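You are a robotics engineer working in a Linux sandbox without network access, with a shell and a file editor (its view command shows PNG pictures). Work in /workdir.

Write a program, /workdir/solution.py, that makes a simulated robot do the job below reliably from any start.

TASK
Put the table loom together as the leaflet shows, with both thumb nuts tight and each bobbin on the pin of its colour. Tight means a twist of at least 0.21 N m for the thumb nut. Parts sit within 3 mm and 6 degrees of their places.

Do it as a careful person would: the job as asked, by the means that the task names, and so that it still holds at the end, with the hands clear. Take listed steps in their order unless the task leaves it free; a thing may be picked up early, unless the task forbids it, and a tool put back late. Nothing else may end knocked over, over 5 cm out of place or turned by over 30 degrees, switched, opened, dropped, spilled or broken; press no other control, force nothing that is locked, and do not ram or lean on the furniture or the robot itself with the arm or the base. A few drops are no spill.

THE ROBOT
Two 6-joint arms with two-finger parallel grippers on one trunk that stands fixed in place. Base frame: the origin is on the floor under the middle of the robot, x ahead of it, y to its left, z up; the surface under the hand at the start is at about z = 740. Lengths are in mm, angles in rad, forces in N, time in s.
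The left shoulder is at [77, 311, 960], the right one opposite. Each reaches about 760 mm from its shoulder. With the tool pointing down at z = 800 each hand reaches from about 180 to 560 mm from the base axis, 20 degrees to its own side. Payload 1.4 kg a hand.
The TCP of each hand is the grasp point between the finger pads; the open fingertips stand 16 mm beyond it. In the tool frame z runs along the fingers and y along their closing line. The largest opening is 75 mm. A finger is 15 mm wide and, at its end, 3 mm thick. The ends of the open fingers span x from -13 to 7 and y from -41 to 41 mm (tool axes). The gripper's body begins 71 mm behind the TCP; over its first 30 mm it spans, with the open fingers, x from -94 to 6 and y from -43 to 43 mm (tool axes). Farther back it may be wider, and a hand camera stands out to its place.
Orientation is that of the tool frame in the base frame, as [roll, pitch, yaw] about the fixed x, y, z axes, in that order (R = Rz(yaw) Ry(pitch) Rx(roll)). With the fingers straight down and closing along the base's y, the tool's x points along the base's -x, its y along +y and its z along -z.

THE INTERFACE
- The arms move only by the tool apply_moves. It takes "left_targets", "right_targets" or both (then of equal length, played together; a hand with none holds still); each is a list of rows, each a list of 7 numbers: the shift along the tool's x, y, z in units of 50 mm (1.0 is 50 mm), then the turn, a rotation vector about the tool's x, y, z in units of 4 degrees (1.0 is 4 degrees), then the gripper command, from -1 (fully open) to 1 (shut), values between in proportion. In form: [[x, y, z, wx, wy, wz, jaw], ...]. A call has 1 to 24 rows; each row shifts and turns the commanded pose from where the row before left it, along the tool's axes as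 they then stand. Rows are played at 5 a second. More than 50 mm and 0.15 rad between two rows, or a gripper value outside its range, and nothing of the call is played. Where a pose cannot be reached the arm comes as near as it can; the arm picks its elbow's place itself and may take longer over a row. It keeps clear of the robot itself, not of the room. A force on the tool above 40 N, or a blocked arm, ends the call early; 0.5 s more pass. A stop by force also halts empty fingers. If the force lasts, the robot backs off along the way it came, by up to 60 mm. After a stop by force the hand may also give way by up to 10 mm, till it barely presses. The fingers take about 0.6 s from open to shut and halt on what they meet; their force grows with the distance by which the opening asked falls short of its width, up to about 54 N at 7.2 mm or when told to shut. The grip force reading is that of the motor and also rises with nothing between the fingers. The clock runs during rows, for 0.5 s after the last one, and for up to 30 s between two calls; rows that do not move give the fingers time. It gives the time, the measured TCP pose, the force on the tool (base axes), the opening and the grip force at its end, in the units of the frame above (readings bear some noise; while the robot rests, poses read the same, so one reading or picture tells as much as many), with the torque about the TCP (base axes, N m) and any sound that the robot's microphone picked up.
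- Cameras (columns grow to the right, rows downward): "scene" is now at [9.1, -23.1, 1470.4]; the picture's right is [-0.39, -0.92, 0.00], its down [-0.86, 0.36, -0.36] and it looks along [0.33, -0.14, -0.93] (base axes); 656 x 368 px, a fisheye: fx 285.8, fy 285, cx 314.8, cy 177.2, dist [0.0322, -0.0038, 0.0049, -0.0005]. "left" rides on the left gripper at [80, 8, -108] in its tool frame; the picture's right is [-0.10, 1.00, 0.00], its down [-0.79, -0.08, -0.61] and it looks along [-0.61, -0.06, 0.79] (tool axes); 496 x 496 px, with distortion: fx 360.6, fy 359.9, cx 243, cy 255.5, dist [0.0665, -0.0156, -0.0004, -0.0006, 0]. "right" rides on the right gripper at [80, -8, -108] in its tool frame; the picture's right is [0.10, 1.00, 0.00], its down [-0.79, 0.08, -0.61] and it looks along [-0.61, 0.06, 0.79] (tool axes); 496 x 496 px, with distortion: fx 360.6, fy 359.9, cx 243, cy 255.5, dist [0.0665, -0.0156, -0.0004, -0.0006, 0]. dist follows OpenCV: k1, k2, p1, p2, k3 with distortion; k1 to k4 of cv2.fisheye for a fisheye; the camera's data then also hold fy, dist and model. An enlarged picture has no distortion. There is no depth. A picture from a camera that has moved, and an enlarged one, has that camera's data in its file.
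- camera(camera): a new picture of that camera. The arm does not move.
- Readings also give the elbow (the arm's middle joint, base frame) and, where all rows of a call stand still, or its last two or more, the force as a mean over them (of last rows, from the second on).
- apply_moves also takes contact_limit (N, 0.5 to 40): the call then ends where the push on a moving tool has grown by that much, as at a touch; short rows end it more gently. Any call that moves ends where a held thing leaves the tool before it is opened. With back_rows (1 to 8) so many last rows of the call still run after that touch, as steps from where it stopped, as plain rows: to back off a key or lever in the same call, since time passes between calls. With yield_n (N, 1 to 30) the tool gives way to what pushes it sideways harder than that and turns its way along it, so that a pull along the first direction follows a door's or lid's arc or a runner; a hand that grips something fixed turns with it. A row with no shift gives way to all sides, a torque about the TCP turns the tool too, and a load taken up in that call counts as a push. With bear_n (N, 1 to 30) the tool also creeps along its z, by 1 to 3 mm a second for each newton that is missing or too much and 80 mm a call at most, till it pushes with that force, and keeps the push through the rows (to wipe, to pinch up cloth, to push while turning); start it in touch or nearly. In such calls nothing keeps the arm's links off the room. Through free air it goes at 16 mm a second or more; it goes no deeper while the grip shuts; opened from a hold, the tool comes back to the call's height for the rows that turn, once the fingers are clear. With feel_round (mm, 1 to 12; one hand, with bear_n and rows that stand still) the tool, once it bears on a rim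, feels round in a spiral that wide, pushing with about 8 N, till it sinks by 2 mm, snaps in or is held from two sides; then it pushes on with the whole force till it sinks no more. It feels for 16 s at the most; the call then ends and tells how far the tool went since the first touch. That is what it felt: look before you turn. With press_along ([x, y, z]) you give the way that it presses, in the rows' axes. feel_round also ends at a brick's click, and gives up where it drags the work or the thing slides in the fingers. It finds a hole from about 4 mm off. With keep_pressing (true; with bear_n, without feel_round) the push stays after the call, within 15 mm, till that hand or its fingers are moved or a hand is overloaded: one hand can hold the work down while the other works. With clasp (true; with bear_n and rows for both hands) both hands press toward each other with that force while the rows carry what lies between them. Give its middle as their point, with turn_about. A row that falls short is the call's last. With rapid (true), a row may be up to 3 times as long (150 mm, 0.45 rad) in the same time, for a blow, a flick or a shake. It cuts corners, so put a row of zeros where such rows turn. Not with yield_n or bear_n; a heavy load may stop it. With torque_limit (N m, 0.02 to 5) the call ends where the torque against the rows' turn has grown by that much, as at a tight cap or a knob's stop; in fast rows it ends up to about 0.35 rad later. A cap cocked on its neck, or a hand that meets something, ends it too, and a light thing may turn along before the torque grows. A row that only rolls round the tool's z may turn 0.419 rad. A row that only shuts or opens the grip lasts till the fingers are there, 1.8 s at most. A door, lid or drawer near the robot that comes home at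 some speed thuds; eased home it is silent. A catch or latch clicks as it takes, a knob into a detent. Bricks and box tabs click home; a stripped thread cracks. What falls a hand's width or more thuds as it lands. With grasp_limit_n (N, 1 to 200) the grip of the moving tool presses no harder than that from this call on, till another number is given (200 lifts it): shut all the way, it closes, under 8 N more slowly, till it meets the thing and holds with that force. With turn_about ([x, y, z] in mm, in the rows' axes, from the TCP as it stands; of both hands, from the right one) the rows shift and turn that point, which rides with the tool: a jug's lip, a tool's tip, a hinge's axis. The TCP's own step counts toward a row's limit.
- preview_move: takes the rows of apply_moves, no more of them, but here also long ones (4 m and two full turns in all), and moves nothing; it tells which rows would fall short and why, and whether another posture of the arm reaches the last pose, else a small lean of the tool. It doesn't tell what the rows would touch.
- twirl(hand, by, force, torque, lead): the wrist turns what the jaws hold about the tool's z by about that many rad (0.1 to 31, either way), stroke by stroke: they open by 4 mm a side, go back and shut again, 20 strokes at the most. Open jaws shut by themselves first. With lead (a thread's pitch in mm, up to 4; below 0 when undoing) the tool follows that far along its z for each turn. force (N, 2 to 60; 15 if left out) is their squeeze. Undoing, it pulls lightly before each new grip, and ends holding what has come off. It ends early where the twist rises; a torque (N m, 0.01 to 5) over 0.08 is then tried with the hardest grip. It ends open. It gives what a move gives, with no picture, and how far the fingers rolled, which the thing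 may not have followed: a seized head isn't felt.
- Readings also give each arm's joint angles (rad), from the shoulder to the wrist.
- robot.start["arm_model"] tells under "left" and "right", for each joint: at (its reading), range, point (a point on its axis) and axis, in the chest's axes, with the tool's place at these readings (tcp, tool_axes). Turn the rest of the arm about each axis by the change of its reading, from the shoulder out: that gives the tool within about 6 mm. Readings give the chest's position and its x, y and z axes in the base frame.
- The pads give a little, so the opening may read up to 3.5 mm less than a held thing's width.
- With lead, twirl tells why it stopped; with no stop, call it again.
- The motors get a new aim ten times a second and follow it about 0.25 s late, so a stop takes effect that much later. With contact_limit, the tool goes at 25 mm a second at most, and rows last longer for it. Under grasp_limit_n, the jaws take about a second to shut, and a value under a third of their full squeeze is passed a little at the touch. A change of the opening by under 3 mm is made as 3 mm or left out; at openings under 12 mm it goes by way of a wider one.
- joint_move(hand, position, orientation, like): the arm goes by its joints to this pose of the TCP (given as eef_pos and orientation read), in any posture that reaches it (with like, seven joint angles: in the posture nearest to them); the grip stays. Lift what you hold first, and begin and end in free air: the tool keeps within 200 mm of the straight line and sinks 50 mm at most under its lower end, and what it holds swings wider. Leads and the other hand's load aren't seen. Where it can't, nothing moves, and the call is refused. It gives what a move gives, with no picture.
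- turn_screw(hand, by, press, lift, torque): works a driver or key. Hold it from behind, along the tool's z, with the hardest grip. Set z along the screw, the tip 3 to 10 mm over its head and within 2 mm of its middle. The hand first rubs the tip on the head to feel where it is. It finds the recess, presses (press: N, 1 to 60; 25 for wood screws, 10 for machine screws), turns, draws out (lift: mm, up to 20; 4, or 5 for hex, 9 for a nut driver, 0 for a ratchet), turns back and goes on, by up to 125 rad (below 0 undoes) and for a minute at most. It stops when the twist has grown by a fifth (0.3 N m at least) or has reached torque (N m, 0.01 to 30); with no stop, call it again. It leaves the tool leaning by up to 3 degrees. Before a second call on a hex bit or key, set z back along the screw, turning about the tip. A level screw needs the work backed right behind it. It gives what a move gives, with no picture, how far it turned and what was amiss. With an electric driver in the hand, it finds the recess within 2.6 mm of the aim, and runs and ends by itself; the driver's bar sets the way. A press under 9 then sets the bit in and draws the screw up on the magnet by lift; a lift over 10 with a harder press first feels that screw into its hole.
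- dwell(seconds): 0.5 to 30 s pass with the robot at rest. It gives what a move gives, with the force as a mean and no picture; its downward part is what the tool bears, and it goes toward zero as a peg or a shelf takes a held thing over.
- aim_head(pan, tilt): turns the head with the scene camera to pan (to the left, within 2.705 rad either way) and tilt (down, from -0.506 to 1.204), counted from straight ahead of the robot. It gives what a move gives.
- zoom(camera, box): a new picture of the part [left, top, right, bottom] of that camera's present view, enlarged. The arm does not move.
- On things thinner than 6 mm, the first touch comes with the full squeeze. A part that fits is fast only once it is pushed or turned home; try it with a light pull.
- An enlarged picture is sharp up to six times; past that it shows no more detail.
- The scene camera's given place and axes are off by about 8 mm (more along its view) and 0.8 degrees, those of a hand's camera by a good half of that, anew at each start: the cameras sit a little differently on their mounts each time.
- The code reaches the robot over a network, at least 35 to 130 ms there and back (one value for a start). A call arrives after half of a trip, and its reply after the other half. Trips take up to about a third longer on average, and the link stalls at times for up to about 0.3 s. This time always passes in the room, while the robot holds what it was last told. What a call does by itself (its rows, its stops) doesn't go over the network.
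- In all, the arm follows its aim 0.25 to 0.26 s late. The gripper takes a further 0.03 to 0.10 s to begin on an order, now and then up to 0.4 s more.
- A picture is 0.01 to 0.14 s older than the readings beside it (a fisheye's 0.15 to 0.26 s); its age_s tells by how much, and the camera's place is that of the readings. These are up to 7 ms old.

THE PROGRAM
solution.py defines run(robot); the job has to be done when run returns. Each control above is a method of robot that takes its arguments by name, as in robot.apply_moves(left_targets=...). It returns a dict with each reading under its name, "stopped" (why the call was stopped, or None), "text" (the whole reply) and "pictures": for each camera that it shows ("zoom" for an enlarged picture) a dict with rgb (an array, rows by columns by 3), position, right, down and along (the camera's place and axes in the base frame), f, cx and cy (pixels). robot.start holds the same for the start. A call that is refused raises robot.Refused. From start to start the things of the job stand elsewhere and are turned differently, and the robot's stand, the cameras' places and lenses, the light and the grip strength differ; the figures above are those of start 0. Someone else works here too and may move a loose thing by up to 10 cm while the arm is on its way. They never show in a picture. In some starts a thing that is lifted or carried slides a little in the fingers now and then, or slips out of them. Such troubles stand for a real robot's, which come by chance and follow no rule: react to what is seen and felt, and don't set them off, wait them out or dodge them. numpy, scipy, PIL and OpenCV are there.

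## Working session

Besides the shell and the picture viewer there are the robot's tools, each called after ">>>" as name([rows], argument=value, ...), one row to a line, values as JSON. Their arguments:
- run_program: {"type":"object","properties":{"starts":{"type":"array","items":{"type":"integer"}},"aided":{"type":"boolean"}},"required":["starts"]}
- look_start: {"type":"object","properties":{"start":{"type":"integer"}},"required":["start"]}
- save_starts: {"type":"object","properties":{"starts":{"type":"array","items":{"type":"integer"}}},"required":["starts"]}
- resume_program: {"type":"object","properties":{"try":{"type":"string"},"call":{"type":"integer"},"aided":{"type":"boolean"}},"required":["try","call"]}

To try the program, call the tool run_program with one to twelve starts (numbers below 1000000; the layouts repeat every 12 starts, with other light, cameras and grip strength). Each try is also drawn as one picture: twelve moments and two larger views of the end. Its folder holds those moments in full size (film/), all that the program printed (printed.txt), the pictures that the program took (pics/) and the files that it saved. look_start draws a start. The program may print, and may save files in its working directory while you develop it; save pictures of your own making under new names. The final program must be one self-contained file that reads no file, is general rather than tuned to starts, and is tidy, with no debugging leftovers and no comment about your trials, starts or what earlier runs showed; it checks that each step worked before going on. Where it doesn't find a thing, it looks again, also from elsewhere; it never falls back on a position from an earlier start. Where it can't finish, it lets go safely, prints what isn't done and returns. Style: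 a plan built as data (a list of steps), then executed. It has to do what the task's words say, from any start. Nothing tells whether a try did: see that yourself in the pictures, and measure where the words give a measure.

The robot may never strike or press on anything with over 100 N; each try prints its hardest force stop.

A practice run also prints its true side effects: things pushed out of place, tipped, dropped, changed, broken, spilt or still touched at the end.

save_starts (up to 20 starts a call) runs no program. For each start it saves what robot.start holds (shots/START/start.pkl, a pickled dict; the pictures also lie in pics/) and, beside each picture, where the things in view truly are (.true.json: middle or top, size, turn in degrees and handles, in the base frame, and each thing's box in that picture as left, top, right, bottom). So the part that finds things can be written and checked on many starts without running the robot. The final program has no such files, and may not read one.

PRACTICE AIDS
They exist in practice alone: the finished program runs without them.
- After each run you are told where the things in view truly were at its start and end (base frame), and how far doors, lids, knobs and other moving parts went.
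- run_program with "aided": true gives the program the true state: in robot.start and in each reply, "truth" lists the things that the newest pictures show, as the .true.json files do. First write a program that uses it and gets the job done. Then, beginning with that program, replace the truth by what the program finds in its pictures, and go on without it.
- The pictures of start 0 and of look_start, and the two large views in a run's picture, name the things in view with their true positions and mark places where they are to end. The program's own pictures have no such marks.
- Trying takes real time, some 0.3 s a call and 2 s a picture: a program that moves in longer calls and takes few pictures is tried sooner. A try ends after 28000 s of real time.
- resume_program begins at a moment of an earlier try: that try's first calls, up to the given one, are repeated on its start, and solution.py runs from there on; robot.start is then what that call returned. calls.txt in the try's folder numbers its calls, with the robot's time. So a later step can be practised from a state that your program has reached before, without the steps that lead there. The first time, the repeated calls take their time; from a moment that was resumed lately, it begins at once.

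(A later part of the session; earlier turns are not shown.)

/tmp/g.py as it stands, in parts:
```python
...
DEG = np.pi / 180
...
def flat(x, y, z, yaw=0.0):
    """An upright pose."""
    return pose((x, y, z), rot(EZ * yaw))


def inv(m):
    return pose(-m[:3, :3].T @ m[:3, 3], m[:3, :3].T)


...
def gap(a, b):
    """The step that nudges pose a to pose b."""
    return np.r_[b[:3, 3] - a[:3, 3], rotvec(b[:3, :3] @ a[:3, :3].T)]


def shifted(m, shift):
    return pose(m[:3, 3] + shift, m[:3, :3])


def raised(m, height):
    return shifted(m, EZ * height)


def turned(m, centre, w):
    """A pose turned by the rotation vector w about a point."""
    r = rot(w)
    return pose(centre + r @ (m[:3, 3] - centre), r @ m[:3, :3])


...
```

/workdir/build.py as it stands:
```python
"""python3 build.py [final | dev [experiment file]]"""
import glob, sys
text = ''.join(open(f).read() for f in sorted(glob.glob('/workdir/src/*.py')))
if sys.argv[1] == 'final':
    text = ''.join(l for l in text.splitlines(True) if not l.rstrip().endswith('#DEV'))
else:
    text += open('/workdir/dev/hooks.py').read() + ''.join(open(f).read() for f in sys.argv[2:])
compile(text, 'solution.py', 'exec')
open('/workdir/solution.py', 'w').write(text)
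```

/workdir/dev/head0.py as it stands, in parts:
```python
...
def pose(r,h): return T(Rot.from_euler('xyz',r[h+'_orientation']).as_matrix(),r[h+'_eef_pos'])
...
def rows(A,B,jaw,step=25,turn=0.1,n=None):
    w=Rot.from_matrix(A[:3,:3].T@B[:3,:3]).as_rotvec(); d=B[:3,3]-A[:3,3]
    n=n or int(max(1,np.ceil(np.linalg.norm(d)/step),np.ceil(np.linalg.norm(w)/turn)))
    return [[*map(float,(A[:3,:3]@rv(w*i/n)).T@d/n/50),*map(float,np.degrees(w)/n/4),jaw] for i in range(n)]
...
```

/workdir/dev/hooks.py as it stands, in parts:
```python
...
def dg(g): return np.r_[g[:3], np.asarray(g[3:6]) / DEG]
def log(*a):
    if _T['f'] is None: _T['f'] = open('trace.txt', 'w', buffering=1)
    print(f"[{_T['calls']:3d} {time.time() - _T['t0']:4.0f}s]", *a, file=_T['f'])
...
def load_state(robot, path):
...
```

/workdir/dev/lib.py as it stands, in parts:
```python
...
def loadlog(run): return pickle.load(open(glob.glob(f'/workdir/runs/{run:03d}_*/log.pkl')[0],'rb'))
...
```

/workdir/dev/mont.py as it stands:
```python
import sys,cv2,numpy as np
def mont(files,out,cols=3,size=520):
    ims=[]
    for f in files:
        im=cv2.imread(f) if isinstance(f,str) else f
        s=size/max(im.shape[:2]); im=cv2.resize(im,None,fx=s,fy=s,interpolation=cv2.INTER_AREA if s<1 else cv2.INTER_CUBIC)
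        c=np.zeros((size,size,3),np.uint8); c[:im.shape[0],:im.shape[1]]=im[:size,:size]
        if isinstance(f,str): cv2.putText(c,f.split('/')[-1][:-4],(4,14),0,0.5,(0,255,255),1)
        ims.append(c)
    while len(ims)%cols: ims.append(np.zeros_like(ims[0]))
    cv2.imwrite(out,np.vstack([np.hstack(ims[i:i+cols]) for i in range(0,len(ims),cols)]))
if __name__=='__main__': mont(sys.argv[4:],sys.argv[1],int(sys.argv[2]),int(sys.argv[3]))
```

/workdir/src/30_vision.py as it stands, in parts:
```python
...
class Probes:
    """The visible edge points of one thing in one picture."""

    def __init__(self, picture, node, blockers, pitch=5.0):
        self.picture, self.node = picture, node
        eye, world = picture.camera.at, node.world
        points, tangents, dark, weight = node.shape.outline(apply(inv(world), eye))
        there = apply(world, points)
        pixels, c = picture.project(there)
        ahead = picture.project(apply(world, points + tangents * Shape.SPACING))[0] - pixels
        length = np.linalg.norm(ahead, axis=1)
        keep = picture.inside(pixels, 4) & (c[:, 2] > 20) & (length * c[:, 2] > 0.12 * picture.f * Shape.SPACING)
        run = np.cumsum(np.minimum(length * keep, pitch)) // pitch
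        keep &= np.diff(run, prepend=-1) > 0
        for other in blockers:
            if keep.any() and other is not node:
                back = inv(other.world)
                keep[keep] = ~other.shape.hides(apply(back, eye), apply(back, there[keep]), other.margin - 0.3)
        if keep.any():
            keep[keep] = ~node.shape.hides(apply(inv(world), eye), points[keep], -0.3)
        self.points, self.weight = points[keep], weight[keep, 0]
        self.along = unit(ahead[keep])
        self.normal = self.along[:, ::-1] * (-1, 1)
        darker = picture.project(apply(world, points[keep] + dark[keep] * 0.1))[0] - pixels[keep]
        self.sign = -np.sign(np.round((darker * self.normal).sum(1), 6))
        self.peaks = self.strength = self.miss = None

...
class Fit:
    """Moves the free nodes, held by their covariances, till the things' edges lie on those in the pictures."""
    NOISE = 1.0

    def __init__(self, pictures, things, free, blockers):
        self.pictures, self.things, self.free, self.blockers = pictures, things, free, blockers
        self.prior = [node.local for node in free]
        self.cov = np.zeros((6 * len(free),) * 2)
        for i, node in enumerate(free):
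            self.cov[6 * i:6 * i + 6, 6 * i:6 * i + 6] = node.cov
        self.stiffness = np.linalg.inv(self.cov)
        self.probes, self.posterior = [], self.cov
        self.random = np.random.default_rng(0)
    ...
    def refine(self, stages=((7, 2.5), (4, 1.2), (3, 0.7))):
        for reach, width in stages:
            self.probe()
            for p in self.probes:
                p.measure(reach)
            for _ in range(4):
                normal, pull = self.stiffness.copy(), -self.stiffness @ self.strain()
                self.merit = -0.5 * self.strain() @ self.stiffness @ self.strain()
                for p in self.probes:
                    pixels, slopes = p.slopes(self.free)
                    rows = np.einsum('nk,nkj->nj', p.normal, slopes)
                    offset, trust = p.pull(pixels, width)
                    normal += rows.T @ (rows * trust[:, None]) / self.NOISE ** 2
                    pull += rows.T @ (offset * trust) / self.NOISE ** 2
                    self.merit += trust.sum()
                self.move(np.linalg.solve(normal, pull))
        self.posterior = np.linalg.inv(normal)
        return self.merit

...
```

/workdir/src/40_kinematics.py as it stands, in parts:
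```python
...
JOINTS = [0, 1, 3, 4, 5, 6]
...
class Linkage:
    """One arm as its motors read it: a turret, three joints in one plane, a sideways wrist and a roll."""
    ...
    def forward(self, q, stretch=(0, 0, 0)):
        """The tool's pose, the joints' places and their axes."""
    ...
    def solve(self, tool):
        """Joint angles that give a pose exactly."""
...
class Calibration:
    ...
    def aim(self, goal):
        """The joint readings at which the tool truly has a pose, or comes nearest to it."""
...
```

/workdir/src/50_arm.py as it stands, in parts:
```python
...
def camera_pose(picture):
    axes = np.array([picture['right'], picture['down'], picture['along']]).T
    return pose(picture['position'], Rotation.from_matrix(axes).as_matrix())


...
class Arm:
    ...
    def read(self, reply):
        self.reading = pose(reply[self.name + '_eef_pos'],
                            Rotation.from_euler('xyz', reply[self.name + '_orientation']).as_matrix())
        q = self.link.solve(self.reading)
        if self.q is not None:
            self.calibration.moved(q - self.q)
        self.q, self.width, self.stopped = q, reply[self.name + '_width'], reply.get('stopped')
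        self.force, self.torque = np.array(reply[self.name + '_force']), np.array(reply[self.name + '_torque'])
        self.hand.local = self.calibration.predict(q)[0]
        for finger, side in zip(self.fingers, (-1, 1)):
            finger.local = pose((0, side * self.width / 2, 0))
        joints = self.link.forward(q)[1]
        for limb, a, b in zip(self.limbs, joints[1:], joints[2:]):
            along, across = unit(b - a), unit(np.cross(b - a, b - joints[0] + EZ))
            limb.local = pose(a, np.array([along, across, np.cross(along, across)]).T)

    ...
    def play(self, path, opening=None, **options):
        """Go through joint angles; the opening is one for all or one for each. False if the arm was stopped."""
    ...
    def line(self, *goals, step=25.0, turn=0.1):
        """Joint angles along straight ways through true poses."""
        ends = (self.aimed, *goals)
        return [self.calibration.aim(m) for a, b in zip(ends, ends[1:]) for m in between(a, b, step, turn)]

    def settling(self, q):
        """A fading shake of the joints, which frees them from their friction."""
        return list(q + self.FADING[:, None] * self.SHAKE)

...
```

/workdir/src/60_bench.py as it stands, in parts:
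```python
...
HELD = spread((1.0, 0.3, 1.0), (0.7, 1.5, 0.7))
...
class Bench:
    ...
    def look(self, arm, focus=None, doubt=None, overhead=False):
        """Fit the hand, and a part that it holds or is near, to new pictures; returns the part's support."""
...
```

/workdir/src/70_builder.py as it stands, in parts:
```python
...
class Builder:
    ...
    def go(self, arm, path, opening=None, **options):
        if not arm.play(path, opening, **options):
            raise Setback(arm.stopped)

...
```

```bash
cd /workdir && cat > /tmp/a.py <<'E'
exec(open('/workdir/dev/lib.py').read())
np.set_printoptions(precision=1,suppress=True,linewidth=200)
lg=loadlog(6); st=lg[0][2]
link=Linkage(st['arm_model']['left'],pose(st['chest position'],np.array(st['chest axes']).T))
for n,k,r in lg[:60]:
    if 'left_eef_pos' in r:
        T=pose(r['left_eef_pos'],Rotation.from_euler('xyz',r['left_orientation']).as_matrix())
        q=link.solve(T); j=np.array(r['left_joint angles'])[JOINTS]
        cam=[ (np.round(gap(np.eye(4),inv(T)@camera_pose(p))*[1,1,1,1000,1000,1000],1)) for c,p in r.get('pictures',{}).items() if c=='left' or (c=='zoom' and k.get('camera')=='left')]
        print(n[:6],list(k)[:1],r['left_eef_pos'],r['left_joint angles'][:2],(q-j)*1000,*cam)
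E
python3 /tmp/a.py | cut -c1-230 | head -60
```

```text
start [] [267.2, 457.4, 961.3] [-0.555, 0.089] [-0.5  1.3 -0.6 -0.5 -0.2  1.1] [  79.7    7.6 -107.6 -498.1 -548.2 1601.1]
aim_he ['pan'] [267.2, 457.4, 961.3] [-0.555, 0.089] [-0.5  1.3 -0.6 -0.5 -0.2  1.1]
apply_ ['right_targets'] [267.2, 457.4, 961.3] [-0.555, 0.089] [-0.5  1.3 -0.6 -0.5 -0.2  1.1]
apply_ ['right_targets'] [267.2, 457.4, 961.3] [-0.555, 0.089] [-0.5  1.3 -0.6 -0.5 -0.2  1.1]
apply_ ['right_targets'] [267.2, 457.4, 961.3] [-0.555, 0.089] [-0.5  1.3 -0.6 -0.5 -0.2  1.1]
apply_ ['right_targets'] [267.1, 457.6, 961.3] [-0.557, 0.089] [ 0.8  1.3 -0.6 -0.5 -0.2  0.3]
apply_ ['right_targets'] [267.2, 457.4, 961.3] [-0.555, 0.089] [-0.5  1.3 -0.6 -0.5 -0.2  1.1]
apply_ ['right_targets'] [267.2, 457.4, 961.3] [-0.555, 0.089] [-0.5  1.3 -0.6 -0.5 -0.2  1.1]
apply_ ['right_targets'] [267.2, 457.5, 961.3] [-0.555, 0.089] [-0.8  1.5 -0.8 -0.5 -0.2  0.8]
apply_ ['right_targets'] [267.2, 457.4, 961.3] [-0.555, 0.089] [-0.5  1.3 -0.6 -0.5 -0.2  1.1]
apply_ ['left_targets'] [379.7, 149.3, 900.9] [0.391, 0.496] [ 0.4  0.2 -0.1  2.   1.4 -0.3]
apply_ ['left_targets'] [379.7, 42.2, 861.5] [0.614, 0.742] [ 0.2  0.8 -2.   2.8  0.3 -0.4]
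apply_ ['right_targets'] [380.7, 40.9, 862.2] [0.616, 0.744] [-0.9 -0.9  2.9 -1.  -0.7 -0.6]
apply_ ['left_targets'] [380.7, 40.8, 862.2] [0.616, 0.744] [-0.8 -0.7  2.5 -0.8 -0.7 -0.4]
apply_ ['left_targets'] [380.9, 41.0, 862.1] [0.616, 0.745] [ 0.   0.1 -0.4  1.8  0.2  0.4]
apply_ ['left_targets'] [381.2, 40.4, 861.8] [0.618, 0.747] [ 0.1  0.9  0.5  1.1 -0.2  0.5]
apply_ ['left_targets'] [380.1, 40.2, 859.1] [0.731, 0.768] [ 0.8  0.2  1.1  0.1  0.3 -1.8]
apply_ ['left_targets'] [379.6, 40.1, 859.1] [0.578, 0.567] [ 0.5  0.4 -0.1  1.   1.5  1.1]
apply_ ['right_targets'] [379.5, 40.0, 859.0] [0.579, 0.567] [-0.1  0.4  0.3 -1.4 -0.5  1.4]
apply_ ['left_targets'] [379.8, 248.7, 900.4] [0.208, -0.161] [-0.5  0.8 -0.   0.5 -1.   0.1]
apply_ ['left_targets'] [429.6, 249.6, 813.1] [0.175, 0.244] [ 1.1  0.6  1.9 -0.8  1.3  0.6]
apply_ ['left_targets'] [429.1, 109.7, 811.4] [0.653, 0.471] [-0.9  0.4  0.6 -0.9 -0.8 -1.5]
apply_ ['left_targets'] [397.8, 110.5, 896.4] [0.531, 0.349] [-0.4  0.  -0.6  2.1 -0.8  0.2]
apply_ ['left_targets'] [400.6, 108.1, 783.6] [0.534, 0.552] [-1.5 -2.1  1.5 -0.4  0.1 -0.5]
apply_ ['left_targets'] [400.1, 108.4, 768.9] [0.532, 0.586] [ 0.4  0.3  0.6  0.4 -0.1 -0.2]
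apply_ ['left_targets'] [400.8, 108.4, 763.5] [0.532, 0.602] [-0.5 -0.   1.5 -1.3 -0.3  0.9]
apply_ ['left_targets'] [400.2, 108.6, 758.4] [0.532, 0.614] [-0.2 -0.3  1.  -0.5 -0.2  1.3]
apply_ ['left_targets'] [400.5, 108.5, 754.1] [0.532, 0.627] [-0.3 -0.8 -0.1  0.1 -0.3  1.1]
apply_ ['left_targets'] [400.2, 108.0, 753.7] [0.534, 0.628] [-0.7 -1.3  1.4 -3.  -0.3 -0.5]
apply_ ['left_targets'] [400.3, 107.9, 753.7] [0.534, 0.627] [-0.4 -0.5  2.  -2.6 -0.3 -0.4]
apply_ ['left_targets'] [400.7, 108.8, 753.3] [0.532, 0.628] [-0.5  0.3  0.6 -1.5  0.3 -1.1]
apply_ ['left_targets'] [400.6, 108.7, 753.0] [0.532, 0.628] [-0.4  1.4  0.1  0.5 -0.8 -0.8]
apply_ ['left_targets'] [400.7, 108.9, 753.1] [0.532, 0.628] [-1.1  1.   0.2  0.5  0.7  1.6]
apply_ ['left_targets'] [400.8, 109.2, 753.1] [0.529, 0.628] [-1.1 -0.3  1.8 -1.2 -0.7 -0.5]
apply_ ['left_targets'] [400.9, 109.0, 753.3] [0.524, 0.627] [ 0.6 -1.4 -0.9  0.8 -0.8 -1.3]
apply_ ['left_targets'] [401.0, 109.3, 753.2] [0.52, 0.623] [ 0.6 -0.2  0.9 -1.7  0.1 -1. ]
apply_ ['left_targets'] [401.1, 109.9, 753.3] [0.515, 0.62] [-0.8 -0.7  1.  -0.5 -0.4  0.2]
apply_ ['left_targets'] [401.1, 110.3, 753.2] [0.508, 0.614] [-0.4  0.1 -0.6  1.6 -0.8  0.7]
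apply_ ['left_targets'] [401.0, 110.8, 753.0] [0.501, 0.611] [-0.1 -1.2  0.8  0.2  0.8  0.3]
apply_ ['left_targets'] [399.9, 111.1, 798.8] [0.524, 0.511] [-0.3  0.9  1.4  0.2 -0.   0.3]
apply_ ['left_targets'] [401.1, 109.1, 754.3] [0.529, 0.628] [-0.7 -0.8  2.4 -1.1 -0.2 -0.7]
apply_ ['left_targets'] [400.9, 108.8, 754.3] [0.529, 0.628] [ 0.3 -0.9  2.5 -1.   0.   0.3]
apply_ ['left_targets'] [400.9, 108.8, 754.3] [0.529, 0.628] [ 0.3 -0.9  2.5 -1.   0.   0.3]
apply_ ['left_targets'] [395.2, 108.7, 770.4] [0.538, 0.572] [-0.8 -0.9  1.9  0.5 -0.2 -1.2]
```

```bash
cd /workdir && python3 - <<'E'
s=open('src/50_arm.py').read()
s=s.replace("        q = self.link.solve(self.reading)\n","        q = np.array(reply[self.name + '_joint angles'])[JOINTS]\n")
open('src/50_arm.py','w').write(s)
s=open('src/30_vision.py').read()
s=s.replace("""        self.points, self.weight = points[keep], weight[keep, 0]
""","""        self.points, self.weight = points[keep], weight[keep, 0]
        self.noise = np.hypot(self.PIXEL_NOISE, self.SHAPE_NOISE * picture.f / c[keep, 2])
""")
s=s.replace('''one thing in one picture."""
''','''one thing in one picture."""
    PIXEL_NOISE, SHAPE_NOISE = 0.9, 0.6
''')
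s=s.replace("""    NOISE = 1.0

""","""
""")
s=s.replace("""                    normal += rows.T @ (rows * trust[:, None]) / self.NOISE ** 2
                    pull += rows.T @ (offset * trust) / self.NOISE ** 2
""","""                    normal += rows.T @ (rows * (trust / p.noise ** 2)[:, None])
                    pull += rows.T @ (offset * trust / p.noise ** 2)
""")
open('src/30_vision.py','w').write(s)
E
cat > dev/e2.py <<'E'
def experiment(R):
    b = load_state(R, '/workdir/runs/008_start0/state_19.pkl'); B = Builder(b); L, Rr = b.arms; part = L.held
    seat = min((flat(25, 75, 8, a) for a in (0, np.pi)), key=lambda s: np.linalg.norm(gap(b.board.world @ s, part.world)[3:]))
    err = lambda h: dg(gap(raised(b.board.world @ seat, h), part.world))
    goal = lambda h, off=(0, 0): shifted(b.board.world @ seat, (*off, h)) @ inv(part.local)
    lag = lambda: (L.q - L.aim - L.bias) * 1000
    def tr():
        t = [t for t in R.last.get('truth', []) if 'side' in t['name'] and t['centre'][0] > 590]
        return (t[0]['centre'], t[0]['yaw']) if t else None
    for k, (off, rad, n) in enumerate([((1.2, 1), 3, 10), ((-2, 0), 4, 10), ((0, -2), 4, 6)]):
        for i in range(2):
            B.go(L, L.line(goal(48, off), step=15) + [L.calibration.aim(goal(48, off))])
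            B.go(L, L.line(goal(19, off), step=5)); log('hover', err(19), lag()); L.bias += L.aim - L.q
            if i == 0: b.look(L, part, HELD, overhead=True); log('OFF', off, err(19), tr())
        B.go(L, L.line(goal(14, off), step=5)); log('touch', err(14))
        down = (-L.reading[2, :3]).tolist()
        r = R.apply_moves(left_targets=[[0, 0, 0, 0, 0, 0, 1]] * 2, bear_n=n, feel_round=rad, press_along=down); L.read(r)
        log(r['text'][:900] if k == 0 else r['text'][:300]); log('   after', err(0), lag(), 'F', L.force, 'T', L.torque * 10)
        b.look(L, part, HELD, overhead=True); log('   seen', err(0), tr())
        r = R.apply_moves(left_targets=[[0, 0, 0, 0, 0, 0, 1]] * 3); L.read(r); log('   still', err(0), lag(), 'F', L.force)
        q0 = L.q; L.command = L.link.forward(L.q + L.bias)[0]; L.aim = L.q
        B.go(L, L.line(raised(L.aimed, 40), step=6)); log('   up', err(0), lag())
E
python3 build.py dev dev/e2.py
```

```text
(no output)
```

>>> resume_program(try="008_start0", call=19, aided=true)

```text
start 0: the program ran to its end; ended at 116 s after 36 calls; force stops 0; side effects: loom side1 is still touched; picture: runs/011_start0/film.png
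truly, at the start (base frame, mm): loom side middle [560.0, 295.0, 797.0], turned -90.0 degrees; top rail middle [560.0, 195.0, 750.0], turned -90.0 degrees; loom side middle [560.0, 245.0, 797.0], turned -90.0 degrees; top rail middle [560.0, 145.0, 750.0], turned -90.0 degrees; kilim roller middle [585.0, -322.0, 760.0], turned -91.0 degrees; warp roller middle [648.0, -323.0, 760.0], turned -91.0 degrees; slatted heddle middle [560.0, 95.0, 803.0], turned 0.0 degrees; weaving comb middle [483.0, -411.0, 790.0], turned -1.0 degrees; red bobbin middle [519.0, -353.0, 766.0], turned -91.0 degrees; blue bobbin middle [521.0, -229.0, 766.0], turned -91.0 degrees; yellow bobbin middle [520.0, -291.0, 766.0], turned -91.0 degrees; thumb nut middle [458.0, -261.0, 751.0], turned 89.0 degrees; thumb nut middle [458.0, -326.0, 751.0], turned 89.0 degrees; red yarn tray middle [554.0, -322.0, 747.0], turned -91.0 degrees; yellow t-shirt middle [635.0, 434.0, 775.0], its own corners (two of the hem, then the upper outer ends) [[656.0, 344.0, 754.0], [669.0, 429.0, 742.0], [707.0, 504.0, 741.0], [545.0, 395.0, 744.0]], the middle of its top edge [594.0, 520.0, 744.0], 22% lying open; orange napkin middle [619.0, -567.0, 758.0], its own corners [[627.0, -548.0, 741.0], [721.0, -593.0, 741.0], [531.0, -557.0, 780.0], [483.0, -553.0, 741.0]], 22% lying open
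truly, at the end (base frame, mm): top rail middle [560.0, 195.0, 750.0], turned -90.0 degrees; loom side middle [605.0, 8.0, 819.0], turned -90.0 degrees; top rail middle [560.0, 145.0, 750.0], turned -90.0 degrees; kilim roller middle [585.0, -322.0, 760.0], turned -91.0 degrees; warp roller middle [648.0, -323.0, 760.0], turned -91.0 degrees; slatted heddle middle [560.0, 95.0, 803.0], turned 0.0 degrees; weaving comb middle [483.0, -411.0, 790.0], turned -1.0 degrees; red bobbin middle [519.0, -353.0, 766.0], turned -91.0 degrees; blue bobbin middle [521.0, -229.0, 766.0], turned -91.0 degrees; yellow bobbin middle [520.0, -291.0, 766.0], turned -91.0 degrees; thumb nut middle [458.0, -261.0, 751.0], turned 89.0 degrees; thumb nut middle [458.0, -326.0, 751.0], turned 89.0 degrees; loom board middle [584.0, -70.0, 766.0], turned -90.0 degrees; red frame tray middle [560.0, 195.0, 747.0], turned -90.0 degrees; loom leaflet middle [830.0, -33.0, 873.0], turned -90.0 degrees; red yarn tray middle [554.0, -322.0, 747.0], turned -91.0 degrees
```

```bash
cd /workdir; d=$(ls -d runs/* | tail -1); echo $d; cat $d/trace.txt | cut -c1-400
```

```text
runs/011_start0
[ 21    5s] hover [-5.2  3.  -3.4  0.6  1.3 -0.3] [ 1.4 -1.3  1.1 24.8 -5.6 -0.8]
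[ 23    8s]   p001 look left hand [-0.8 -0.1 -0.7 -0.1  0.1 -0.3] rest [  0.9 828.5] loom side [-0.4 -0.  -0.2  0.   1.1 -0. ] [  0.7 221.6]
[ 23    8s] OFF (1.2, 1) [-5.8  2.8 -3.7  0.5  2.5 -0.6] ([604.0, 8.0, 816.0], -90.0)
[ 25   14s] hover [ 0.8  3.5 -1.8 -0.   0.4  0.2] [ -3.2   0.1   0.9  30.7 -10.3   1. ]
[ 26   15s] touch [ 2.  -0.2  2.2 -0.1 -0.5 -0.1]
[ 27   40s] clock: 55.1
left_eef_pos: [611.6, 2.8, 829.0]
left_orientation: [-2.951, 1.101, -2.927]
left_force: [-0.4, 1.8, 6.0]
left_mean force: [-0.07, 1.21, 6.26]
left_torque: [0.03, 0.21, -0.02]
left_width: 15.6
left_finger_force: 54.1
left_joint angles: [0.607, 0.956, 0.0, 1.405, -0.246, 2.108, 0.396]
left_elbow: [252.8, 166.1, 1111.9]
right_eef_pos: [258.3, -469.0, 983.4]
right_orientation: [-3.129, 0.002, 3.14]
right_force: [-0.5, -0.5, -0.5]
right_mean force: [0.01, 0.07, 0.03]
right_torque: [-0.02, -0.01, -0.04]
right_width: 75.0
right_finger_force: 0.1
right_joint angles: [-0.604, 0.082, 0.0, 1.726, 1.326, 1.58, -0.602]
right_elbow: [94.1, -323.9, 1223.0]
left joints allow a turn about the tool's z of: [2.443, -1.571]
the left tool went since the first touch: [0.4, -1.2, -3.2]
chest position: [0.0, -0.0, 960.0]
chest axes: [[1.0, 0.0, 0.0001], [0.0, 1.0, 0.0], [-0.0001, 0.0, 1.0]]
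head pan
[ 27   40s]    after [ 18.1 -11.3  12.5  -5.6 -10.9   2.6] [  18.1  -27.4  233.6 -377.3   58.3   20. ] F [-0.4  1.8  6. ] T [ 0.3  2.1 -0.2]
[ 29   43s]   p002 look left hand [ 1.4  2.7  3.7 -0.2 -0.3  0.4] rest [  0.9 723.9] loom side [ 0.   0.  -0.   0.4 -0.4 -0.1] [  0.4 116.4]
[ 29   43s]    seen [ 19.9  -8.4  16.4  -6.  -11.6   2.7] ([614.0, 2.0, 816.0], -87.0)
[ 30   46s]    still [ 19.   -9.5  15.7  -6.  -11.5   2.6] [  18.1  -27.4  233.6 -377.3   58.3   20. ] F [-0.4  1.3  7.8]
[ 31   48s]    up [ 9.6 -7.9 17.8 -4.2 -7.8  1.9] [ -3.4  68.4 -27.   62.4 -25.5   5.9]
[ 33   53s] hover [ 3.6 -7.4  1.   0.9 -1.1 -0.3] [ 10.5  32.5 -54.1  40.3  11.4 -12.1]
[ 35   55s]   p003 look left hand [ 0.5 -0.7  2.1 -0.1 -0.3  0.1] rest [  0.8 776.6] loom side [-0.2 -0.   0.  -0.   0.4 -0. ] [  0.5 161.6]
[ 35   56s] OFF (-2, 0) [ 4.2 -8.6  3.4  0.8 -1.  -0.2] ([608.0, -4.0, 824.0], -89.0)
[ 37   61s] hover [-0.7 -4.   2.3 -0.5 -0.3 -0.4] [ 12.6  32.3 -59.3  35.7   5.1 -12.8]
[ 38   63s] touch [ 0.3 -5.2  7.  -0.7 -1.  -0.6]
[ 39   82s] clock: 80.3
left_eef_pos: [599.3, 1.8, 835.2]
left_orientation: [-3.105, 0.979, -3.084]
left_force: [0.6, 0.2, -0.8]
left_mean force: [-0.69, 0.03, 8.12]
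left_torque: [-0.05, -0.03, 0.01]
left_width: 15.6
left_finger_force: 54.1
left_joint angles: [0.611, 0.941, 0.0, 1.297, 0.024, 2.079, 0.407]
left
[ 39   82s]    after [-2.6 -7.7 18.  -2.4 -3.8  1.3] [  30.6  -10.6   57.9 -104.    37.7   14.5] F [ 0.6  0.2 -0.8] T [-0.5 -0.3  0.1]
[ 41   86s]   p004 look left hand [-1.5 -0.1 -3.2  0.2  0.4 -0.2] rest [  0.8 722.7] loom side [ 0.  -0.  -0.1 -0.1 -0.3 -0.1] [  0.6 170.8]
[ 41   86s]    seen [-4.4 -7.4 14.7 -2.2 -3.6  1.2] ([598.0, 0.0, 816.0], -88.0)
[ 42   88s]    still [-5.  -6.8 14.6 -2.2 -3.4  1.2] [ 30.6 -10.6  57.9 -98.   35.7  14.5] F [-0.9 -0.2 -0.1]
[ 43   91s]    up [-15.1  -1.6  33.1  -0.6  -0.8   0.7] [ 12.7  58.6 -53.   56.2  -3.8 -14.7]
[ 45   94s] hover [-4.2 -5.2  0.2  0.2  0.8 -0.6] [ 18.3  34.8 -75.1  63.7  -1.5 -11.8]
[ 47   97s]   p005 look left hand [-0.5 -1.5 -0.1 -0.  -0.   0. ] rest [  0.8 805.4] loom side [ 0.2 -0.  -0.1 -0.1 -0.8 -0.1] [  0.6 203.4]
[ 47   97s] OFF (0, -2) [-4.9 -6.8  0.   0.1 -0.  -0.4] ([602.0, -1.0, 821.0], -90.0)
[ 49  102s] hover [ 0.4 -1.2 -1.3  0.  -0.2  0.1] [ 18.2  34.4 -66.4  52.3   1.1 -13. ]
[ 50  104s] touch [ 1.5 -0.1  4.   0.1 -0.3  0.1]
[ 51  130s] clock: 111.7
left_eef_pos: [611.8, 4.9, 818.9]
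left_orientation: [3.086, 1.093, 3.09]
left_force: [-1.4, 0.7, 0.1]
left_mean force: [-0.97, 1.11, 4.83]
left_torque: [0.0, -0.15, -0.02]
left_width: 15.6
left_finger_force: 54.0
left_joint angles: [0.613, 0.99, 0.0, 1.368, -0.22, 2.117, 0.291]
left_elb
[ 51  130s]    after [ 16.4  -2.1   2.7   0.1 -11.1  -0.3] [  42.8   18.2  183.4 -383.5   83.6 -102.4] F [-1.4  0.7  0.1] T [ 0.  -1.5 -0.2]
[ 53  133s]   p006 look left hand [ 0.   0.8 -0.9  0.2  0.1  0. ] rest [  0.8 685.1] loom side [ 0.   0.   0.   0.2 -0.2  0.1] [  0.4 108. ]
[ 53  133s]    seen [ 16.2  -1.3   1.8   0.3 -11.3  -0.6] ([611.0, 4.0, 802.0], -90.0)
[ 54  135s]    still [ 16.2  -1.7   2.    0.3 -11.3  -0.6] [  42.8   18.2  183.4 -383.5   83.6 -102.4] F [-3.   0.1  0.2]
[ 55  138s]    up [ 7.1  2.6 18.8  1.5 -8.4 -1. ] [ 16.4  66.8 -74.   85.7 -10.7  -6.9]
[ 55  138s] end; robot time 132 cpu 6 clock 115.9
```

```bash
cd /workdir && cat > dev/e2.py <<'E'
def experiment(R):
    b = load_state(R, '/workdir/runs/008_start0/state_19.pkl'); B = Builder(b); L, Rr = b.arms; part = L.held
    seat = min((flat(25, 75, 8, a) for a in (0, np.pi)), key=lambda s: np.linalg.norm(gap(b.board.world @ s, part.world)[3:]))
    err = lambda h: dg(gap(raised(b.board.world @ seat, h), part.world))
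    lag = lambda: (L.q - L.aim - L.bias) * 1000
    def tr():
        t = [t for t in R.last.get('truth', []) if 'side' in t['name'] and t['centre'][0] > 590]
        return (t[0]['centre'], t[0]['yaw']) if t else None
    sx, sy = 1, -1
    def goal(x, y, h, tilt, off=(0, 0)):
        S = b.board.world @ seat; corner = S[:3, 3] + (sx * 65, sy * 8, 0)
        return shifted(turned(S, corner, tilt * np.array([-sy * 5, sx * 2, 0]) * DEG), (sx * x + off[0], sy * y + off[1], 14 + h)) @ inv(part.local)
    A = lambda *a: L.calibration.aim(goal(*a))
    for k, off in enumerate([(0, 0), (1.2, 1.2), (-1.2, -1.2), (1.2, -1.2), (-1.5, 1.5)]):
        for i in range(2 if k == 0 else 1):
            B.go(L, L.line(goal(-2, -2, 26, 1, off), step=12) + L.settling(A(-2, -2, 26, 1, off))[2:8] + [A(-2, -2, h, 1, off) for h in (20, 14, 9, 5)])
            log('hover', dg(gap(goal(-2, -2, 5, 1, off), L.hand.local)), lag()); L.bias += L.aim - L.q
        b.look(L, part, HELD, overhead=True); log('OFF', off, dg(gap(goal(-2, -2, 5, 1, off), L.hand.local)), err(0), tr())
        for name, rows in (('down', [(-2, -2, 2, 1), (-2, -2, -1, 1), (-2, -2, -4, 1)]), ('drag', [(1, 1, -4, 1), (4, 4, -4, 1), (7, 7, -4, 1), (9, 9, -5, 1)]),
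                           ('untilt', [(9, 9, -6, .75), (8, 8, -7, .5), (7, 7, -8, .25), (6, 6, -9, 0)]), ('home', [(3, 3, -12, 0), (0, 0, -15, 0), (0, 0, -18, 0), (0, 0, -21, 0)])):
            L.play([A(*r, off) for r in rows]); log('   ', name, err(0), 'F', L.force, 'T', L.torque * 10)
        b.look(L, part, HELD, overhead=True); log('   seen', err(0), tr())
        B.go(L, L.line(goal(0, 0, 22, 0), step=8))
E
python3 build.py dev dev/e2.py
```

```text
(no output)
```

>>> resume_program(try="008_start0", call=19, aided=true)

```text
start 0: the program ran to its end; ended at 92 s after 51 calls; force stops 0; side effects: loom side1 is still touched; picture: runs/012_start0/film.png
truly, at the start (base frame, mm): loom side middle [560.0, 295.0, 797.0], turned -90.0 degrees; top rail middle [560.0, 195.0, 750.0], turned -90.0 degrees; loom side middle [560.0, 245.0, 797.0], turned -90.0 degrees; top rail middle [560.0, 145.0, 750.0], turned -90.0 degrees; kilim roller middle [585.0, -322.0, 760.0], turned -91.0 degrees; warp roller middle [648.0, -323.0, 760.0], turned -91.0 degrees; slatted heddle middle [560.0, 95.0, 803.0], turned 0.0 degrees; weaving comb middle [483.0, -411.0, 790.0], turned -1.0 degrees; red bobbin middle [519.0, -353.0, 766.0], turned -91.0 degrees; blue bobbin middle [521.0, -229.0, 766.0], turned -91.0 degrees; yellow bobbin middle [520.0, -291.0, 766.0], turned -91.0 degrees; thumb nut middle [458.0, -261.0, 751.0], turned 89.0 degrees; thumb nut middle [458.0, -326.0, 751.0], turned 89.0 degrees; red yarn tray middle [554.0, -322.0, 747.0], turned -91.0 degrees; yellow t-shirt middle [635.0, 434.0, 775.0], its own corners (two of the hem, then the upper outer ends) [[656.0, 344.0, 754.0], [669.0, 429.0, 742.0], [707.0, 504.0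, 741.0], [545.0, 395.0, 744.0]], the middle of its top edge [594.0, 520.0, 744.0], 22% lying open; orange napkin middle [619.0, -567.0, 758.0], its own corners [[627.0, -548.0, 741.0], [721.0, -593.0, 741.0], [531.0, -557.0, 780.0], [483.0, -553.0, 741.0]], 22% lying open
truly, at the end (base frame, mm): top rail middle [560.0, 195.0, 750.0], turned -90.0 degrees; loom side middle [606.0, 7.0, 822.0], turned -89.0 degrees; top rail middle [560.0, 145.0, 750.0], turned -90.0 degrees; kilim roller middle [585.0, -322.0, 760.0], turned -91.0 degrees; warp roller middle [648.0, -323.0, 760.0], turned -91.0 degrees; slatted heddle middle [560.0, 95.0, 803.0], turned 0.0 degrees; weaving comb middle [483.0, -411.0, 790.0], turned -1.0 degrees; red bobbin middle [519.0, -353.0, 766.0], turned -91.0 degrees; blue bobbin middle [521.0, -229.0, 766.0], turned -91.0 degrees; yellow bobbin middle [520.0, -291.0, 766.0], turned -91.0 degrees; thumb nut middle [458.0, -261.0, 751.0], turned 89.0 degrees; thumb nut middle [458.0, -326.0, 751.0], turned 89.0 degrees; loom board middle [584.0, -70.0, 766.0], turned -90.0 degrees; red frame tray middle [560.0, 195.0, 747.0], turned -90.0 degrees; loom leaflet middle [830.0, -33.0, 873.0], turned -90.0 degrees; red yarn tray middle [554.0, -322.0, 747.0], turned -91.0 degrees
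```

```bash
cd /workdir; d=$(ls -d runs/* | tail -1); echo $d; cat $d/trace.txt | cut -c1-400
```

```text
runs/012_start0
[ 20    5s] hover [-4.6  2.  -3.9  0.6  1.4 -0.4] [ 0.3 -2.2  6.3 20.3 -8.6 -2.3]
[ 21    9s] hover [ 0.4 -0.7  0.6 -0.3  0.   0. ] [ -0.2  -1.5   2.4  22.1 -12.1   1.6]
[ 23   12s]   p001 look left hand [ 0.4  0.4 -1.1  0.1  0.2  0.1] rest [  0.9 749.5] loom side [-0.1 -0.   0.8  0.   0.4 -0.1] [  0.8 218.4]
[ 23   12s] OFF (0, 0) [ 2.1 -0.2 -0.9 -0.3  0.6  0.2] [-0.7  1.3 21.   4.7  2.6  0.1] ([609.0, 3.0, 823.0], -89.0)
[ 24   14s]     down [-0.   2.9 13.   5.   1.9  0.4] F [-0.5 -0.1  0.1] T [ 0.   0.6 -0.3]
[ 25   16s]     drag [ 3.6  2.9 14.2  7.1  3.1  1. ] F [-8.6  4.2  1.6] T [0.6 0.3 0.9]
[ 26   18s]     untilt [ 3.6 -0.3  9.2  2.1 -0.   0.1] F [ 0.7 -1.3 -0.8] T [ 0.8 -0.1 -0.7]
[ 27   20s]     home [ 4.2 -0.4 -1.5  0.8 -0.9 -0.1] F [-0.5  0.3  3. ] T [ 0.5  3.3 -1. ]
[ 29   24s]   p002 look left hand [-0.6 -0.8  0.6  0.  -0.1 -0.1] rest [  0.9 743. ] loom side [ 0.   0.  -0.3  0.4  0.3 -0.2] [  0.7 158.6]
[ 29   24s]    seen [ 3.8 -0.9 -0.8  0.4 -0.7 -0.4] ([610.0, 5.0, 801.0], -90.0)
[ 31   30s] hover [-0.7  1.7 -3.9  0.6  0.5  0.1] [-0.6  6.4 -2.3 30.  -9.3 -1.3]
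[ 33   33s]   p003 look left hand [-0.3  0.3 -0.1  0.   0.   0. ] rest [  0.9 726.9] loom side [ 0.3  0.1 -0.2  0.  -0.4  0.1] [  0.7 206.4]
[ 33   33s] OFF (1.2, 1.2) [-2.   1.8 -4.2  0.7  0.2 -0.1] [-2.9  5.8 17.9  5.7  2.1 -0.1] ([607.0, 6.0, 819.0], -90.0)
[ 34   35s]     down [ 0.2  2.5 15.9  4.9  1.6  0.1] F [-2.   1.9 -1.7] T [0.  0.2 0. ]
[ 35   37s]     drag [ 4.1  0.4 16.1  6.6  3.1  0.4] F [-9.7  4.5  2.6] T [0.4 1.2 0.6]
[ 36   39s]     untilt [ 5.1  0.2 13.1  2.4 -0.3  0.5] F [-3.2 -0.5  3.8] T [1.1 0.3 0.9]
[ 37   41s]     home [ 5.2  0.4 11.1  1.1 -1.5  0.2] F [-4.4  0.1  6.4] T [ 0.9  3.5 -0.3]
[ 39   44s]   p004 look left hand [-0.5 -0.8  1.   0.  -0.1 -0.1] rest [  0.9 750.2] loom side [-0.1 -0.   0.  -0.1  0.7 -0.2] [  0.7 162.8]
[ 39   44s]    seen [ 4.7 -0.6 12.2  1.  -1.   0.4] ([610.0, 4.0, 814.0], -89.0)
[ 41   51s] hover [ 0.6 -1.2  0.9 -0.2 -0.2 -0.1] [ 0.6  6.6 -4.4 26.9 -9.7 -1. ]
[ 43   54s]   p005 look left hand [-0.1  0.1 -0.8  0.1  0.2  0. ] rest [  0.9 735.7] loom side [ 0.1 -0.  -0.5  0.1 -0.2 -0.1] [  0.7 183.4]
[ 43   54s] OFF (-1.2, -1.2) [-0.1 -1.   0.4 -0.3 -0.3 -0.1] [-2.9 -0.7 22.3  4.7  1.7 -0.1] ([606.0, 1.0, 824.0], -90.0)
[ 44   57s]     down [-1.7  0.2 16.1  4.7  1.6 -0.1] F [ 1.  -0.2 -1.3] T [0.1 0.3 0.2]
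[ 45   59s]     drag [ 3.1 -2.1 11.5  6.3  2.9  0.4] F [-3.9  2.5 -0.4] T [0.6 0.7 0.2]
[ 46   60s]     untilt [ 4.1 -0.6  1.8  1.9 -0.  -0. ] F [0.5 0.1 0.7] T [ 1.1 -0.2 -1.7]
[ 47   62s]     home [ 4.9  0.9 -0.6  0.8 -1.2  0.2] F [-2.3  0.8  3.3] T [ 0.5  3.1 -1.3]
[ 49   65s]   p006 look left hand [-0.9 -1.7  0.1  0.  -0.  -0.1] rest [  0.8 718.6] loom side [-0.3 -0.  -1.2 -0.   1.   0.1] [  0.8 158.4]
[ 49   65s]    seen [ 3.4 -0.6  0.4  0.9 -0.3  0. ] ([610.0, 4.0, 801.0], -90.0)
[ 51   72s] hover [ 0.3  0.3  1.2  0.1 -0.  -0.1] [  0.6   4.8  -5.1  28.1 -10.2  -4.3]
[ 53   76s]   p007 look left hand [ 0.4  0.7  0.2 -0.   0.   0.1] rest [  0.9 715.3] loom side [ 0.   0.  -0.6  0.1 -0.1  0.1] [  0.8 174.2]
[ 53   76s] OFF (1.2, -1.2) [-0.1  0.9  1.7  0.  -0.1 -0.1] [-0.7  1.6 23.7  5.   1.9 -0.1] ([609.0, 3.0, 824.0], -90.0)
[ 54   78s]     down [ 1.3 -0.9 16.3  4.5  1.5  0.1] F [ 0.2  0.1 -0.1] T [0.1 0.2 0. ]
[ 55   80s]     drag [ 1.6 -2.7 11.2  6.4  3.6  0.1] F [-7.8  5.4  1.5] T [ 0.6  1.6 -0.8]
[ 56   82s]     untilt [ 4.6 -0.8  4.3  2.2  0.2 -0. ] F [-1.2 -0.4  2.7] T [ 1.3  0.8 -1. ]
[ 57   84s]     home [ 4.2  0.2  0.2  1.2 -0.9  0.1] F [-3.4  0.7  3.6] T [ 0.5 -1.1 -2. ]
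[ 59   88s]   p008 look left hand [-0.4 -1.1  1.1  0.  -0.1 -0.1] rest [  0.8 701.9] loom side [-0.2  0.  -1.   0.1  0.6 -0. ] [  0.9 154. ]
[ 59   88s]    seen [ 3.4 -0.8  2.   1.1 -0.4 -0. ] ([610.0, 4.0, 802.0], -90.0)
[ 61   95s] hover [ 0.3  1.1 -0.4  0.   0.   0.4] [-0.1  6.4 -8.  31.7 -5.9  0.1]
[ 63  101s]   p009 look left hand [-0.3  0.4 -0.5  0.   0.1 -0. ] rest [  0.9 711.1] loom side [ 0.   0.1 -0.2 -0.  -0.   0.2] [  0.8 184. ]
[ 63  101s] OFF (-1.5, 1.5) [ 0.3  1.2 -0.8  0.2  0.1  0.2] [-3.3  4.9 21.2  5.2  2.1  0.2] ([606.0, 6.0, 820.0], -89.0)
[ 64  103s]     down [-0.9  2.7 18.   4.6  1.3  0.1] F [-0.5 -0.3 -0.1] T [ 0.3 -0.3 -0.2]
[ 65  105s]     drag [ 3.3  0.4 18.3  6.3  2.5  0.5] F [-6.4  4.8  2.1] T [0.4 0.5 0.7]
[ 66  107s]     untilt [ 3.8 -0.7 15.   1.7 -0.8  0.2] F [-1.5 -0.4  4.6] T [ 1.1  3.8 -0.1]
[ 67  109s]     home [ 5.4  0.3 13.   0.2 -2.2 -0. ] F [-3.6  1.8  5.1] T [ 0.5  3.8 -0.8]
[ 69  112s]   p010 look left hand [-0.  -1.1  1.5 -0.1 -0.2 -0.1] rest [  0.8 706.8] loom side [-0.3 -0.  -1.3 -0.1  0.9 -0. ] [  0.8 150. ]
[ 69  112s]    seen [ 4.3 -1.1 15.5  0.1 -1.4  0. ] ([610.0, 5.0, 814.0], -89.0)
[ 70  114s] end; robot time 106 cpu 9 clock 91.5
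```

```bash
cd /workdir && python3 dev/mont.py /tmp/m.png 2 900 runs/012_start0/ov/p001.jpg runs/012_start0/ov/p0011.jpg runs/012_start0/ov/p002.jpg runs/012_start0/ov/p0021.jpg
```

```text
(no output)
```

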